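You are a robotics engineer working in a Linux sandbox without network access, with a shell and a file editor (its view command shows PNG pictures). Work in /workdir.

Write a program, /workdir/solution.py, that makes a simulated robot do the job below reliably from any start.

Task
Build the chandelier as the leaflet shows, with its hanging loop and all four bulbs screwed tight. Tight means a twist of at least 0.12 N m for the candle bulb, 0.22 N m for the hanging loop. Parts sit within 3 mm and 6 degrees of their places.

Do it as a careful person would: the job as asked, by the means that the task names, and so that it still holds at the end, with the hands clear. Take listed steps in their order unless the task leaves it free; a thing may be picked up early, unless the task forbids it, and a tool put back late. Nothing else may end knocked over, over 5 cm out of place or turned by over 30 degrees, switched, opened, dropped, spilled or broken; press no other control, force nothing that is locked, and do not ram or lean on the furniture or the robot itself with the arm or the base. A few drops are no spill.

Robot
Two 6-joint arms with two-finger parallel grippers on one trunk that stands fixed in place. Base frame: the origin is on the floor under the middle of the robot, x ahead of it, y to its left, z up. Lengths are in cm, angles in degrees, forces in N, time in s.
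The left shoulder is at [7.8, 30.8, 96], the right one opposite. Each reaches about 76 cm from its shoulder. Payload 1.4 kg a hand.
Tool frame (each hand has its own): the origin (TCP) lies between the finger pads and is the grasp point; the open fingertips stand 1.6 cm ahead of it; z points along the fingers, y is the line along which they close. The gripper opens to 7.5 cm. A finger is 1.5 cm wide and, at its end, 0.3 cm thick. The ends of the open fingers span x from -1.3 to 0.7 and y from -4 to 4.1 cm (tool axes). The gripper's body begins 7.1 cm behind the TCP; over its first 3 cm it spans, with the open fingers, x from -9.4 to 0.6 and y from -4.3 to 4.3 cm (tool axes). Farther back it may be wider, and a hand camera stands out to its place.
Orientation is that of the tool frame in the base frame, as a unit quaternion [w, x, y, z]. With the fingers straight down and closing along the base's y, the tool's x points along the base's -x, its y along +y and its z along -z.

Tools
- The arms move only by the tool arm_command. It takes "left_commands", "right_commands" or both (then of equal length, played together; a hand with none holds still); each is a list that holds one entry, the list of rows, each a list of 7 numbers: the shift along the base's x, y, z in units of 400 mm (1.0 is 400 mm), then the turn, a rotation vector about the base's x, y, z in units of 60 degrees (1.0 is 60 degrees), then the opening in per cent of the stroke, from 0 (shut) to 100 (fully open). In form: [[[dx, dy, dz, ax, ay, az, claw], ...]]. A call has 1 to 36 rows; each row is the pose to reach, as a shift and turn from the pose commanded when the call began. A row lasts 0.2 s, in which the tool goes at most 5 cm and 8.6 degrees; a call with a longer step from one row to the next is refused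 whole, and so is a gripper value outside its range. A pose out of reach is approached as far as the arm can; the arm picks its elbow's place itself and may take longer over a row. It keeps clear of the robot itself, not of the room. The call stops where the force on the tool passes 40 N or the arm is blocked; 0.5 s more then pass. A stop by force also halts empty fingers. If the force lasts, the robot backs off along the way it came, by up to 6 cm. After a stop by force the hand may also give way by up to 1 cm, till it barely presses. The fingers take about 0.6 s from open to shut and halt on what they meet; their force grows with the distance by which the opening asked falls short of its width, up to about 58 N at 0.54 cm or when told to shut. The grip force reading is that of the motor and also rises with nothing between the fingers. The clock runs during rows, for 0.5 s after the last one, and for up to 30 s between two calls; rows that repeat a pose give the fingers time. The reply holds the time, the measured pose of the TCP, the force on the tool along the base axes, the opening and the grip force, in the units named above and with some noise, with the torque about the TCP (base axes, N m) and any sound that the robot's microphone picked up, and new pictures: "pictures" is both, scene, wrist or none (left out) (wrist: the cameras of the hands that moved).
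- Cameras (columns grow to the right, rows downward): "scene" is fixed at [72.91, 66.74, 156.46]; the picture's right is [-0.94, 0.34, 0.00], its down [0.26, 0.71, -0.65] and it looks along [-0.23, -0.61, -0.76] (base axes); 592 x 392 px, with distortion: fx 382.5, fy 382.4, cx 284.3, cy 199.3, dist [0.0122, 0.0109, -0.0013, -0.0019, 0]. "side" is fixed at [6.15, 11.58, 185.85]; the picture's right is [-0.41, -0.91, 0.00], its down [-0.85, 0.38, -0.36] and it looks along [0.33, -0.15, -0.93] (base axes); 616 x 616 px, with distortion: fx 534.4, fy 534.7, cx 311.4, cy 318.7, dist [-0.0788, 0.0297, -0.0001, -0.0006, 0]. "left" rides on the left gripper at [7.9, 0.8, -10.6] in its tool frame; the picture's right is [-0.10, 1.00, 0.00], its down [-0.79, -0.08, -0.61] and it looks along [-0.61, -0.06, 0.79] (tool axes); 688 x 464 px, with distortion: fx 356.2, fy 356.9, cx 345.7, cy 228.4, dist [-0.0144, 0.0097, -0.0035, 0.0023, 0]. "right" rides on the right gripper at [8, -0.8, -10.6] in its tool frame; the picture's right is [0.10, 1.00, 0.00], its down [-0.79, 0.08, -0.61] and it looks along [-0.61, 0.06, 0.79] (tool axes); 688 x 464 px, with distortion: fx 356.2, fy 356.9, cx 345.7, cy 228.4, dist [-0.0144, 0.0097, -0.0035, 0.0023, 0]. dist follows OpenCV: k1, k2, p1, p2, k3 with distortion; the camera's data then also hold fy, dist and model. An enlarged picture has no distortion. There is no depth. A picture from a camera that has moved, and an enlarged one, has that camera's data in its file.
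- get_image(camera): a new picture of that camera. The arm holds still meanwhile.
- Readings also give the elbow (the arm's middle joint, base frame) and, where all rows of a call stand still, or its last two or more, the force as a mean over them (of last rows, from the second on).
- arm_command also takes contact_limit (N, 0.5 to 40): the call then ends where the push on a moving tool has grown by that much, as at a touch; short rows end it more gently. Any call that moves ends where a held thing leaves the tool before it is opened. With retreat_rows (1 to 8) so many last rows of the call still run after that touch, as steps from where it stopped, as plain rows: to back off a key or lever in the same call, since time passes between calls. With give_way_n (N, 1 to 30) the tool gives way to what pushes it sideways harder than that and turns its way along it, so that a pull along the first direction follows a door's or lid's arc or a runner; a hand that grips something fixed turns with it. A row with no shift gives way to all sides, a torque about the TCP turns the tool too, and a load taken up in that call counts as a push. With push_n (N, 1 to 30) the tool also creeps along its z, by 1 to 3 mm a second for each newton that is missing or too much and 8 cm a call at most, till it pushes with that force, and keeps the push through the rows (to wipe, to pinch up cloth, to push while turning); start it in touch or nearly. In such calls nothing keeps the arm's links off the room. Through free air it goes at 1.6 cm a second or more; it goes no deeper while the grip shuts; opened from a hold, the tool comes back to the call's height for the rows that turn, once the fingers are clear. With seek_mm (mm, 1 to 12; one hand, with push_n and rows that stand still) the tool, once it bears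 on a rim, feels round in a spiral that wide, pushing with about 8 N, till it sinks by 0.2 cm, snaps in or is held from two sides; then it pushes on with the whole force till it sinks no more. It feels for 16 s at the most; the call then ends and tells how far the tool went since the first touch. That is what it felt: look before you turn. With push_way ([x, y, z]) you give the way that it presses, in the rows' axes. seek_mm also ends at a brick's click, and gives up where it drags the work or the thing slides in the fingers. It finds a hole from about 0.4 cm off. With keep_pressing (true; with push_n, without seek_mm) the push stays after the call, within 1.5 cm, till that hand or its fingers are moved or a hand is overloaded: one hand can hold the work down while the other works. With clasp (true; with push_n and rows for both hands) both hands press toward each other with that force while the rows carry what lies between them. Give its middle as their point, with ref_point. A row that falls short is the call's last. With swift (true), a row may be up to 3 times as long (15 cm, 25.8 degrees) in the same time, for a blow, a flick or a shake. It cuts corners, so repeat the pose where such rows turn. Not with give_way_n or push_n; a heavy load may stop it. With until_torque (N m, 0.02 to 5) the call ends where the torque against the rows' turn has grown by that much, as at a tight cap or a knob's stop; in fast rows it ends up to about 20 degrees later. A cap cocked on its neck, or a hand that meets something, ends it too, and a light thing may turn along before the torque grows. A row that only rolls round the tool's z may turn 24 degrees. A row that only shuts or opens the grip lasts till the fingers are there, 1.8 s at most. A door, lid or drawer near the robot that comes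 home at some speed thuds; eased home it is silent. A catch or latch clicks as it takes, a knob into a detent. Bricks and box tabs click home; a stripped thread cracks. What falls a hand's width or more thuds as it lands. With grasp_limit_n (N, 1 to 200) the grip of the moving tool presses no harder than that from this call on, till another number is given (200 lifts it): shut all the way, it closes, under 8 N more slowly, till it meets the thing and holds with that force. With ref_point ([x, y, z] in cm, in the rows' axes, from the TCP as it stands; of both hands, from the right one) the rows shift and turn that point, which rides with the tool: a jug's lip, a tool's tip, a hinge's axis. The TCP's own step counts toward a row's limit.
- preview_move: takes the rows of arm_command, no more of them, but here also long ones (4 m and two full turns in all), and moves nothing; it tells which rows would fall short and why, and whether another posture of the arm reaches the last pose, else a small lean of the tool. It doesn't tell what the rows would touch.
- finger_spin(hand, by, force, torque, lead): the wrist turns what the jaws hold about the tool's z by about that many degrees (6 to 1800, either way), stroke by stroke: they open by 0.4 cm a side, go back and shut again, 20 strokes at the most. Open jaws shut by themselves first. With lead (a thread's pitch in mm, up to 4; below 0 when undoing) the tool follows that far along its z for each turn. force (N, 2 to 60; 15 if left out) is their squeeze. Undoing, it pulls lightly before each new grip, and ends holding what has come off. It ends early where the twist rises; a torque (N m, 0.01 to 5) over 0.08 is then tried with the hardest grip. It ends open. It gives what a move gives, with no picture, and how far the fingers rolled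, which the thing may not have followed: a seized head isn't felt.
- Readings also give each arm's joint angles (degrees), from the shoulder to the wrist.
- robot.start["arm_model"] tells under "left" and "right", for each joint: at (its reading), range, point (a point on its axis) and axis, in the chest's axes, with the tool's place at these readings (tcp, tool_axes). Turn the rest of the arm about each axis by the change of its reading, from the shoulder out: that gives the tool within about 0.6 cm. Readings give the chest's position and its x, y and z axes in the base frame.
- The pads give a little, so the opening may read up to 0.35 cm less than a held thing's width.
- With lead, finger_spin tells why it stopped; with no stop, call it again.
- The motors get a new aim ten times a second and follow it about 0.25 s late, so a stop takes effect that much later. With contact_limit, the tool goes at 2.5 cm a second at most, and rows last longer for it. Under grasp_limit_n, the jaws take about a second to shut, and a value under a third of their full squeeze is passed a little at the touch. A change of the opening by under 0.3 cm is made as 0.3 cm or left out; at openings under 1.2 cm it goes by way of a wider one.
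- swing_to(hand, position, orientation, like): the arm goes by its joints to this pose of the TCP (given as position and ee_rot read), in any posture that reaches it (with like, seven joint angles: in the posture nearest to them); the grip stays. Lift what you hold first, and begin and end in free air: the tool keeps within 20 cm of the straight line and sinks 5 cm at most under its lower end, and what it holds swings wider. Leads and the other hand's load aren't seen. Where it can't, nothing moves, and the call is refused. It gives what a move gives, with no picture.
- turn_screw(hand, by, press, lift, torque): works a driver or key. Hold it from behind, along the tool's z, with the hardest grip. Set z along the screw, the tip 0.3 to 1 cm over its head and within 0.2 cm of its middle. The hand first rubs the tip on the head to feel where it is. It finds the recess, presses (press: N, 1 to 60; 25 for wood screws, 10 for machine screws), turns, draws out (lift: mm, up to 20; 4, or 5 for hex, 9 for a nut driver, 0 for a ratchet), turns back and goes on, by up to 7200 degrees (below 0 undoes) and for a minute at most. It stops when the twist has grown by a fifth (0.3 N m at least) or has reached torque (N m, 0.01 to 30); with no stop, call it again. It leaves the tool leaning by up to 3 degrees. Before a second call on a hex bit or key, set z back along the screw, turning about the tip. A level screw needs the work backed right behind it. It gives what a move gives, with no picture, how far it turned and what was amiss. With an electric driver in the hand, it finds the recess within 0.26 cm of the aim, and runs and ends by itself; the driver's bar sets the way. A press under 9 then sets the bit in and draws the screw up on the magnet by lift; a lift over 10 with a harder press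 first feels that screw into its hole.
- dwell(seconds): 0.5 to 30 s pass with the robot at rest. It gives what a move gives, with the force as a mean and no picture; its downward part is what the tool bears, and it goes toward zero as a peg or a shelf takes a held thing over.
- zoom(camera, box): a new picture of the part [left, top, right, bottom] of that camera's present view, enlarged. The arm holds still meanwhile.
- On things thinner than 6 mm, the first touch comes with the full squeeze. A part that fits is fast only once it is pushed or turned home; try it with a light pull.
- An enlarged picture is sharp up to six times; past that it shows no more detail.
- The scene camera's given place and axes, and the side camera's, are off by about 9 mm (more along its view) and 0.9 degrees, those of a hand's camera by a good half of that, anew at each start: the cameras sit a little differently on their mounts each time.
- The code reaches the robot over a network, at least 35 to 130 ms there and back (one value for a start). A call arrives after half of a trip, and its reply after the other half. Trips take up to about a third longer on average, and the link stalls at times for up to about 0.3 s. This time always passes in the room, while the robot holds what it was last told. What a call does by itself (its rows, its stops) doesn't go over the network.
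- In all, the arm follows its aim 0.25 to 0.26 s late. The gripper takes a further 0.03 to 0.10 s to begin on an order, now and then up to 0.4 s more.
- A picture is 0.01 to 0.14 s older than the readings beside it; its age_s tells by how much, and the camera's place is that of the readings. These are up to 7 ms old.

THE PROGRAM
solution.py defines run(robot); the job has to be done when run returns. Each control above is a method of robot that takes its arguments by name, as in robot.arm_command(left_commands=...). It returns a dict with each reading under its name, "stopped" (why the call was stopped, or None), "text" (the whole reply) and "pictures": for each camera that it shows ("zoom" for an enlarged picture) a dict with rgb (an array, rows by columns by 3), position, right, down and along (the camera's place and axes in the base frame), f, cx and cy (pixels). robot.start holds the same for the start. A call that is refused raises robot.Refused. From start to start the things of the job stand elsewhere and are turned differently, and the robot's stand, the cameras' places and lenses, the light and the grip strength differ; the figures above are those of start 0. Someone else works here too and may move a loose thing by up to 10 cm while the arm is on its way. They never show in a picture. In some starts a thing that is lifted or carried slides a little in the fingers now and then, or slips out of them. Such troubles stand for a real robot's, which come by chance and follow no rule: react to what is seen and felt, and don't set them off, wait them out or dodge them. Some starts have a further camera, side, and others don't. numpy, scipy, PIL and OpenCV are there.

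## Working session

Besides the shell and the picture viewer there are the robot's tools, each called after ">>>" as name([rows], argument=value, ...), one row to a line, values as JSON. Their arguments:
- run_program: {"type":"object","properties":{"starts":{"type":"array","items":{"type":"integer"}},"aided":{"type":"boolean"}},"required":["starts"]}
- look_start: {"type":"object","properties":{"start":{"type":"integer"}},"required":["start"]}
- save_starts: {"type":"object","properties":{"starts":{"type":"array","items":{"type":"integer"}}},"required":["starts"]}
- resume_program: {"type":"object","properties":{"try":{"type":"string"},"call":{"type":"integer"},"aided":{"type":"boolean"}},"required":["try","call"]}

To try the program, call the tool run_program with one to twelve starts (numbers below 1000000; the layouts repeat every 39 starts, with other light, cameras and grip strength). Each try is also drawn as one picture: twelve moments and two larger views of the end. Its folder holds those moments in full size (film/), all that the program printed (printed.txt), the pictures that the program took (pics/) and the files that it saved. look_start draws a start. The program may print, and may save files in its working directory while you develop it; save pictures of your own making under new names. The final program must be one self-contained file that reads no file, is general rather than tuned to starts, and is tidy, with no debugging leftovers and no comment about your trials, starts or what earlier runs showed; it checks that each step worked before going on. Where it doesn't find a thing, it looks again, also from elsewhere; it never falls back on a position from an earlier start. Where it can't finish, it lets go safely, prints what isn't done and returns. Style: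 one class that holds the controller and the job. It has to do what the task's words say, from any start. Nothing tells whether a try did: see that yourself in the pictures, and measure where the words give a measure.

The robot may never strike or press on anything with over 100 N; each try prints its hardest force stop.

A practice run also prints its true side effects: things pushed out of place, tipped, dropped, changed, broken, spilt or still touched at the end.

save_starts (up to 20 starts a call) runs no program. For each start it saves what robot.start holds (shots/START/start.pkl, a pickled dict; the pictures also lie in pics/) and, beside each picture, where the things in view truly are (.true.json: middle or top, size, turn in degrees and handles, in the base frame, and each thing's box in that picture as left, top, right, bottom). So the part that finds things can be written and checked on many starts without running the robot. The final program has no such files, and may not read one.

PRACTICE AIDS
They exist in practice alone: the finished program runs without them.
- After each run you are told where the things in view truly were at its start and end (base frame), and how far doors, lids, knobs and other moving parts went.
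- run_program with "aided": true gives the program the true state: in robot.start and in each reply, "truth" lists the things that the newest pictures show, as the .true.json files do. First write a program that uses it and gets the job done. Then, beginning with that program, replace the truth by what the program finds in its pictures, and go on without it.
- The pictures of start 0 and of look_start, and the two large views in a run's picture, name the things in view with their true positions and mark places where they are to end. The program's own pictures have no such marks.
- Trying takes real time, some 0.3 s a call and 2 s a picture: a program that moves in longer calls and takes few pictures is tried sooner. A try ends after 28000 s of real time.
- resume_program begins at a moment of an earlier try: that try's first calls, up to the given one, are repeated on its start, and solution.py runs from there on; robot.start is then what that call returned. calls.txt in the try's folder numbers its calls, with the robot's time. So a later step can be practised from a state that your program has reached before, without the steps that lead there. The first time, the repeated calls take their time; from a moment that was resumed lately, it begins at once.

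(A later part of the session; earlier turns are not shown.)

View /tmp/m.png

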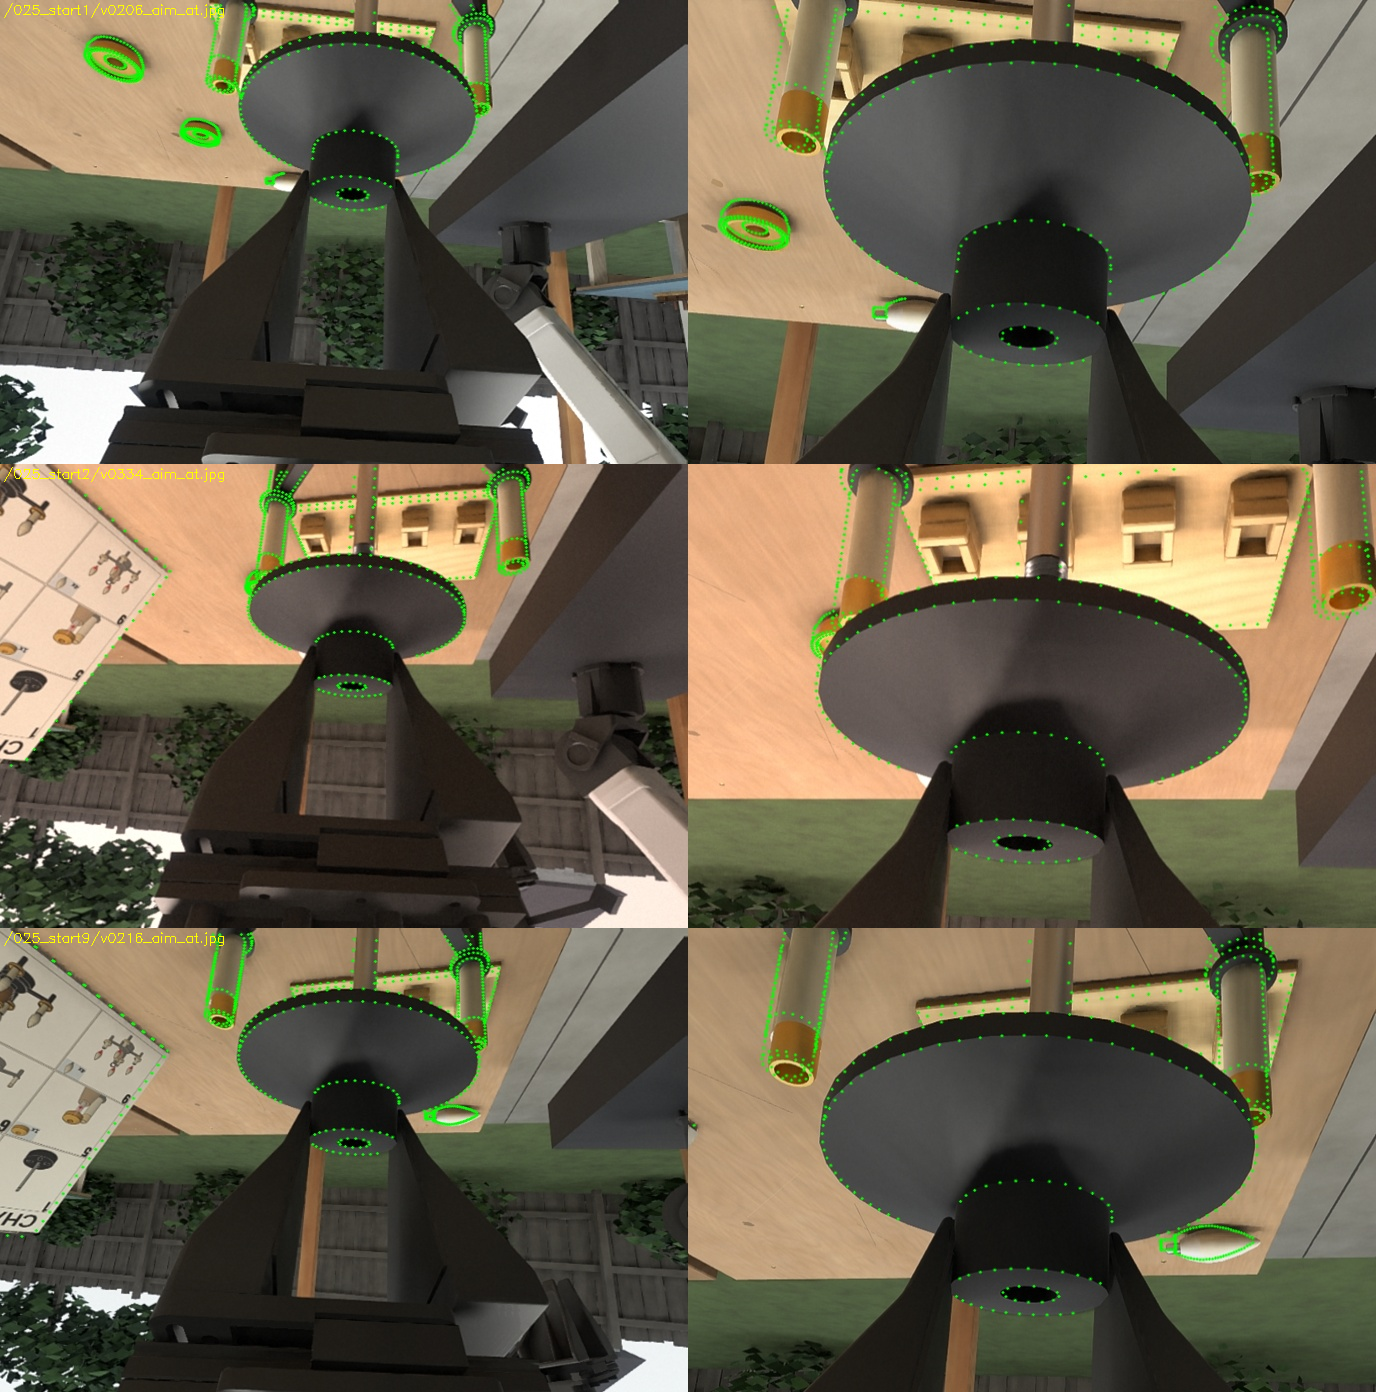

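```bash
cd /workdir; wc -l src/*; ls dev; cat src/a_geom.py src/b_shape.py
```

```text
    84 src/a_geom.py
   183 src/b_shape.py
   215 src/c_see.py
   127 src/d_arm.py
   173 src/e_parts.py
   267 src/f_map.py
   119 src/g_room.py
   169 src/h_control.py
   209 src/i_look.py
   217 src/j_plan.py
   228 src/k_skills.py
   132 src/l_job.py
  2123 total
CAL.pkl
P.json
P2.json
__pycache__
base.py
build.py
cal1.pkl
cal1.py
cal1b.pkl
cal2.py
cal3.py
cal4.py
d1.py
e1.py
e10.py
e11.py
e12.py
e13.py
e14.py
e2.py
e3.py
e4.py
e5.py
e6.py
e7.py
e8.py
e9.py
ease.py
ed.py
fr1.py
h1.py
h2.py
h3.py
k1.py
k2.py
kin0.py
lag1.py
lag10.py
lag2.py
lag3.py
lag4.py
lag5.py
lag6.py
lag7.py
lag8.py
lag9.py
lg.sh
lib.py
m1.png
m1.py
m2.png
m2.py
m3.py
meas1.pkl
meas1.py
mock.py
mont.py
plot.py
rp.py
sd1.py
shapes0.py
st.py
survey.pkl
t1.py
t2.py
t3.py
t4.py
t5.py
t6.py
t7.py
t8.py
tail.py
truth.py
v1.py
v2.py
v3.py
v4.py
vis.py
x1.py
import functools
import itertools
from types import SimpleNamespace as Record

import cv2
import numpy as np
from scipy.optimize import linear_sum_assignment
from scipy.spatial import ConvexHull
from scipy.spatial.transform import Rotation

# ---------------------------------------------------------------- poses

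X, Y, Z = np.eye(3)
DOWN = np.diag([-1.0, 1.0, -1.0])


def turn(vector):
    """Rotation matrix of a rotation vector in degrees."""
    return cv2.Rodrigues(np.radians(np.asarray(vector, float)))[0]


def turn_of(matrix):
    """Rotation vector in degrees of a rotation matrix."""
    return np.degrees(Rotation.from_matrix(matrix[:3, :3]).as_rotvec())


def pose(place=(0, 0, 0), axes=None):
    result = np.eye(4)
    result[:3, 3] = place
    if axes is not None:
        result[:3, :3] = axes
    return result


def inverse(frame):
    return pose(-frame[:3, :3].T @ frame[:3, 3], frame[:3, :3].T)


def carry(frame, points):
    return np.asarray(points, float) @ frame[:3, :3].T + frame[:3, 3]


def nudge(frame, step):
    """Shift a frame by step[:3] and turn it about its own origin by step[3:], both in outer axes."""
    return pose(frame[:3, 3] + step[:3], turn(step[3:]) @ frame[:3, :3])


def raised(frames, height):
    return pose(height * Z) @ frames


def spun(frame, point, angle):
    """A frame turned about the vertical through a point."""
    return pose(point, turn(Z * angle)) @ pose(-np.asarray(point)) @ frame


def gap(frame, reference):
    """The step that nudges the reference onto the frame."""
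    return np.r_[frame[:3, 3] - reference[:3, 3], turn_of(frame[:3, :3] @ reference[:3, :3].T)]


def length(vector):
    return float(np.linalg.norm(vector))


def unit(vectors):
    vectors = np.asarray(vectors, float)
    return vectors / np.maximum(np.linalg.norm(vectors, axis=-1, keepdims=True), 1e-12)


def heading(vector):
    return float(np.degrees(np.arctan2(vector[1], vector[0])))


def wrap(angle, period=360.0):
    return (angle + period / 2) % period - period / 2


def swing(start, end):
    """The least rotation that takes one direction to another."""
    axis = np.cross(start, end)
    return turn(unit(axis) * np.degrees(np.arctan2(length(axis), np.dot(start, end))))


# ---------------------------------------------------------------- shapes

CELL = 0.025
FIELD_CELL, FIELD_REACH = 0.1, 9.0


def ring(radius, z, count=None):
    """Edge samples of a circle about z: point, tangent, way out of the material, and bluntness.

    A blunt edge shows only where it is part of the outline."""
    count = count or int(np.clip(radius * 20, 12, 84))
    angle = np.arange(count) * 2 * np.pi / count
    out = np.c_[np.cos(angle), np.sin(angle), np.zeros(count)]
    return np.c_[radius * out + z * Z, np.cross(Z, out), out, np.zeros(count)]


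def line(start, end, out, count):
    share = (np.arange(count)[:, None] + 0.7) / (count + 0.4)
    start, end = np.asarray(start, float), np.asarray(end, float)
    return np.c_[start + share * (end - start), np.tile(np.r_[unit(end - start), out, 0], (count, 1))]


def placed(edges, frame):
    axes = frame[:3, :3].T
    return np.c_[carry(frame, edges[:, :3]), edges[:, 3:6] @ axes, edges[:, 6:9] @ axes, edges[:, 9]]


def distance_field(profile):
    """Signed distances from a profile on a grid over (z, r), and the z at which the grid begins."""
    low = profile[:, 1].min() - FIELD_REACH
    z, r = np.mgrid[low:profile[:, 1].max() + FIELD_REACH:FIELD_CELL, 0:profile[:, 0].max() + FIELD_REACH:FIELD_CELL]
    spots = np.stack([r + 1e-6, z + 1e-6], -1)
    distance, inside = np.full(r.shape, FIELD_REACH), np.zeros(r.shape, bool)
    for start, end in zip(profile, np.roll(profile, -1, 0)):
        side, away = end - start, spots - start
        if start[0] + end[0] > 0:
            nearest = np.clip(away @ side / (side @ side), 0, 1)[..., None] * side
            distance = np.minimum(distance, np.linalg.norm(away - nearest, axis=-1))
        if side[1]:
            share = away[..., 1] / side[1]
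            inside ^= (share >= 0) & (share < 1) & (away[..., 0] < share * side[0])
    return np.where(inside, -distance, distance).astype(np.float32), low


def lathe(profile, creases, frame=np.eye(4)):
    """A solid of revolution. Its (r, z) profile runs anticlockwise; creases number its sharp corners."""
    profile = np.array(profile, float)
    sides = np.roll(profile, -1, 0) - profile
    normals = unit(np.c_[sides[:, 1], -sides[:, 0]])
    edges, flanks = [np.zeros((0, 10))], []
    for i, (corner, side, normal) in enumerate(zip(profile, sides, normals)):
        out = unit(normal + normals[i - 1])
        if i in creases or corner[0] > 0.2 and 0.9 < out @ normal < 0.999:
            edge = ring(*corner)
            edge[:, 6:9] = out[0] * edge[:, 6:9] + out[1] * Z
            edge[:, 9] = 0 if i in creases else out @ normal
            edges.append(edge)
        if abs(normal[0]) > 0.2 and corner[0] + side[0] / 2 > 1e-6:
            count = int(np.clip(round(length(side) * 3.5), 1, 24))
            flanks += [np.r_[corner + side * (k + 0.5) / count, normal] for k in range(count)]
    low = profile[:, 1].min() - 2 * CELL
    cells = (profile - [0, low]) / CELL
    mask = np.zeros((int(cells[:, 1].max()) + 4, int(cells[:, 0].max()) + 4), np.uint8)
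    cv2.fillPoly(mask, [np.round(cells * 16).astype(np.int32)], 1, shift=4)
    field, field_low = distance_field(profile)
    skin = [ring(r, z, 24)[:, :3] for corner, side in zip(profile, sides)
            for r, z in corner + side * np.arange(0, 1, 1 / np.ceil(length(side)))[:, None]]
    body = Record(frame=frame, back=inverse(frame), flanks=np.array(flanks), low=low, mask=mask > 0,
                  field=field, field_low=field_low)
    return Record(edges=placed(np.vstack(edges), frame), lathes=[body], hulls=[], skin=carry(frame, np.vstack(skin)))


def hull(corners):
    """A convex solid that hides and bumps, without edges to look for."""
    corners = np.array(corners, float)
    planes = ConvexHull(corners).equations
    planes = planes[np.unique(planes.round(4), axis=0, return_index=True)[1]]
    return Record(edges=np.zeros((0, 10)), lathes=[], hulls=[planes], skin=corners)


def box(low, high, spacing=0.4):
    corners = np.array(list(itertools.product(*zip(low, high))), float)
    signs = np.array(list(itertools.product((-1, 1), repeat=3)))
    edges = []
    for a, b in itertools.combinations(range(8), 2):
        if np.abs(signs[a] - signs[b]).sum() == 2:
            count = int(np.clip(round(length(corners[a] - corners[b]) / spacing), 1, 24))
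            edges.append(line(corners[a], corners[b], unit(signs[a] + signs[b]), count))
    edges = np.vstack(edges)
    return Record(edges=edges, lathes=[], hulls=hull(corners).hulls, skin=np.vstack([corners, edges[:, :3]]))


def marks(*edges, frame=np.eye(4)):
    """Edges drawn on a face: the rim of a pocket or a change of colour."""
    return Record(edges=placed(np.vstack(edges), frame), lathes=[], hulls=[], skin=np.zeros((0, 3)))


def union(*pieces):
    """A shape made of pieces, with a thinned set of points on its skin and a ball that holds it."""
    skin = np.vstack([piece.skin for piece in pieces])
    middle = (skin.min(0) + skin.max(0)) / 2
    skin = skin[np.argsort(-np.linalg.norm(skin - middle, axis=1), kind="stable")]
    skin = skin[np.sort(np.unique(np.round((skin - middle) / 1.1), axis=0, return_index=True)[1])]
    return Record(edges=np.vstack([piece.edges for piece in pieces]),
                  lathes=[body for piece in pieces for body in piece.lathes],
                  hulls=[planes for piece in pieces for planes in piece.hulls],
                  skin=skin, middle=middle, radius=length(skin[0] - middle), aspects={})


def moved(shape, frame):
    back = inverse(frame)
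    lathes = [Record(**{**vars(body), "frame": frame @ body.frame, "back": body.back @ back}) for body in shape.lathes]
    return Record(edges=placed(shape.edges, frame), lathes=lathes, hulls=[planes @ back for planes in shape.hulls],
                  skin=carry(frame, shape.skin))


def distance_to(shape, points):
    """How far points in the shape's frame lie outside it, up to the reach of its fields."""
    result = np.full(len(points), FIELD_REACH)
    for planes in shape.hulls:
        result = np.minimum(result, (points @ planes[:, :3].T + planes[:, 3]).max(1))
    for body in shape.lathes:
        local = carry(body.back, points)
        rows, columns = body.field.shape
        column = np.minimum(np.hypot(local[:, 0], local[:, 1]) / FIELD_CELL + 0.5, columns - 1).astype(int)
        row = np.clip((local[:, 2] - body.field_low) / FIELD_CELL + 0.5, 0, rows - 1).astype(int)
        result = np.minimum(result, body.field[row, column])
    return result


def hides(shape, points, eye):
    """Which points the shape hides from the eye, all in the shape's frame."""
    hidden = np.zeros(len(points), bool)
    for planes in shape.hulls:
        depth = points @ planes[:, :3].T + planes[:, 3]
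        rate = (eye - points) @ planes[:, :3].T
        cross = -depth / np.where(np.abs(rate) < 1e-9, 1e-9, rate)
        hidden |= np.where(rate < 0, cross, 0).max(1).clip(0) < np.where(rate >= 0, cross, 1).min(1).clip(None, 1)
    for body in shape.lathes:
        start = carry(body.back, points)
        way = unit(carry(body.back, eye) - start)
        radius, height = body.mask.shape[1] * CELL, body.mask.shape[0] * CELL
        flat = np.maximum((way[:, :2] ** 2).sum(1), 1e-9)
        nearest = -(start[:, :2] * way[:, :2]).sum(1) / flat
        inside = radius ** 2 - ((start[:, :2] + nearest[:, None] * way[:, :2]) ** 2).sum(1)
        half = np.sqrt(np.maximum(inside, 0) / flat)
        slope = np.where(np.abs(way[:, 2]) < 1e-9, 1e-9, way[:, 2])
        ends = np.sort((body.low + np.array([0, height]) - start[:, 2:]) / slope[:, None], 1)
        enter = np.maximum(np.maximum(nearest - half, ends[:, 0]), 0)
        leave = np.minimum(nearest + half, ends[:, 1])
        some = np.flatnonzero((leave > enter) & ~hidden)
        along = enter[some, None] + (leave - enter)[some, None] * np.linspace(0.01, 0.99, 40)
        probe = start[some, None] + along[..., None] * way[some, None]
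        column = np.minimum(np.hypot(probe[..., 0], probe[..., 1]) / CELL + 0.5, body.mask.shape[1] - 1).astype(int)
        row = np.clip((probe[..., 2] - body.low) / CELL + 0.5, 0, body.mask.shape[0] - 1).astype(int)
        hidden[some] = body.mask[row, column].any(1)
    return hidden


def contour(shape, eye):
    """Points on the shape's edges and outline, the normals of their planes of sight, and which are seen."""
    edges = shape.edges
    points, outs = [edges[:, :3]], [edges[:, 6:9]]
    normals = [unit(np.cross(edges[:, 3:6], edges[:, :3] - eye))]
    valid = [np.abs((normals[0] * outs[0]).sum(1)) >= edges[:, 9]]
    for body in shape.lathes:
        local = carry(body.back, eye)
        r, z, nr, nz = body.flanks.T
        cosine = (nr * r - nz * (local[2] - z)) / (nr * max(length(local[:2]), 1e-6))
        for sign in (1, -1):
            angle = np.arctan2(local[1], local[0]) + sign * np.arccos(np.clip(cosine, -1, 1))
            c, s = np.cos(angle), np.sin(angle)
            normal = np.c_[nr * c, nr * s, nz] @ body.frame[:3, :3].T
            points.append(carry(body.frame, np.c_[r * c, r * s, z]))
            normals.append(normal)
            outs.append(normal)
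            valid.append(np.abs(cosine) < 0.98)
    points, normals, outs, valid = map(np.concatenate, (points, normals, outs, valid))
    normals *= np.where((normals * outs).sum(1) < 0, -1, 1)[:, None]
    valid[valid] = ~hides(shape, (points + 0.05 * outs)[valid], eye)
    return points, normals, valid
```

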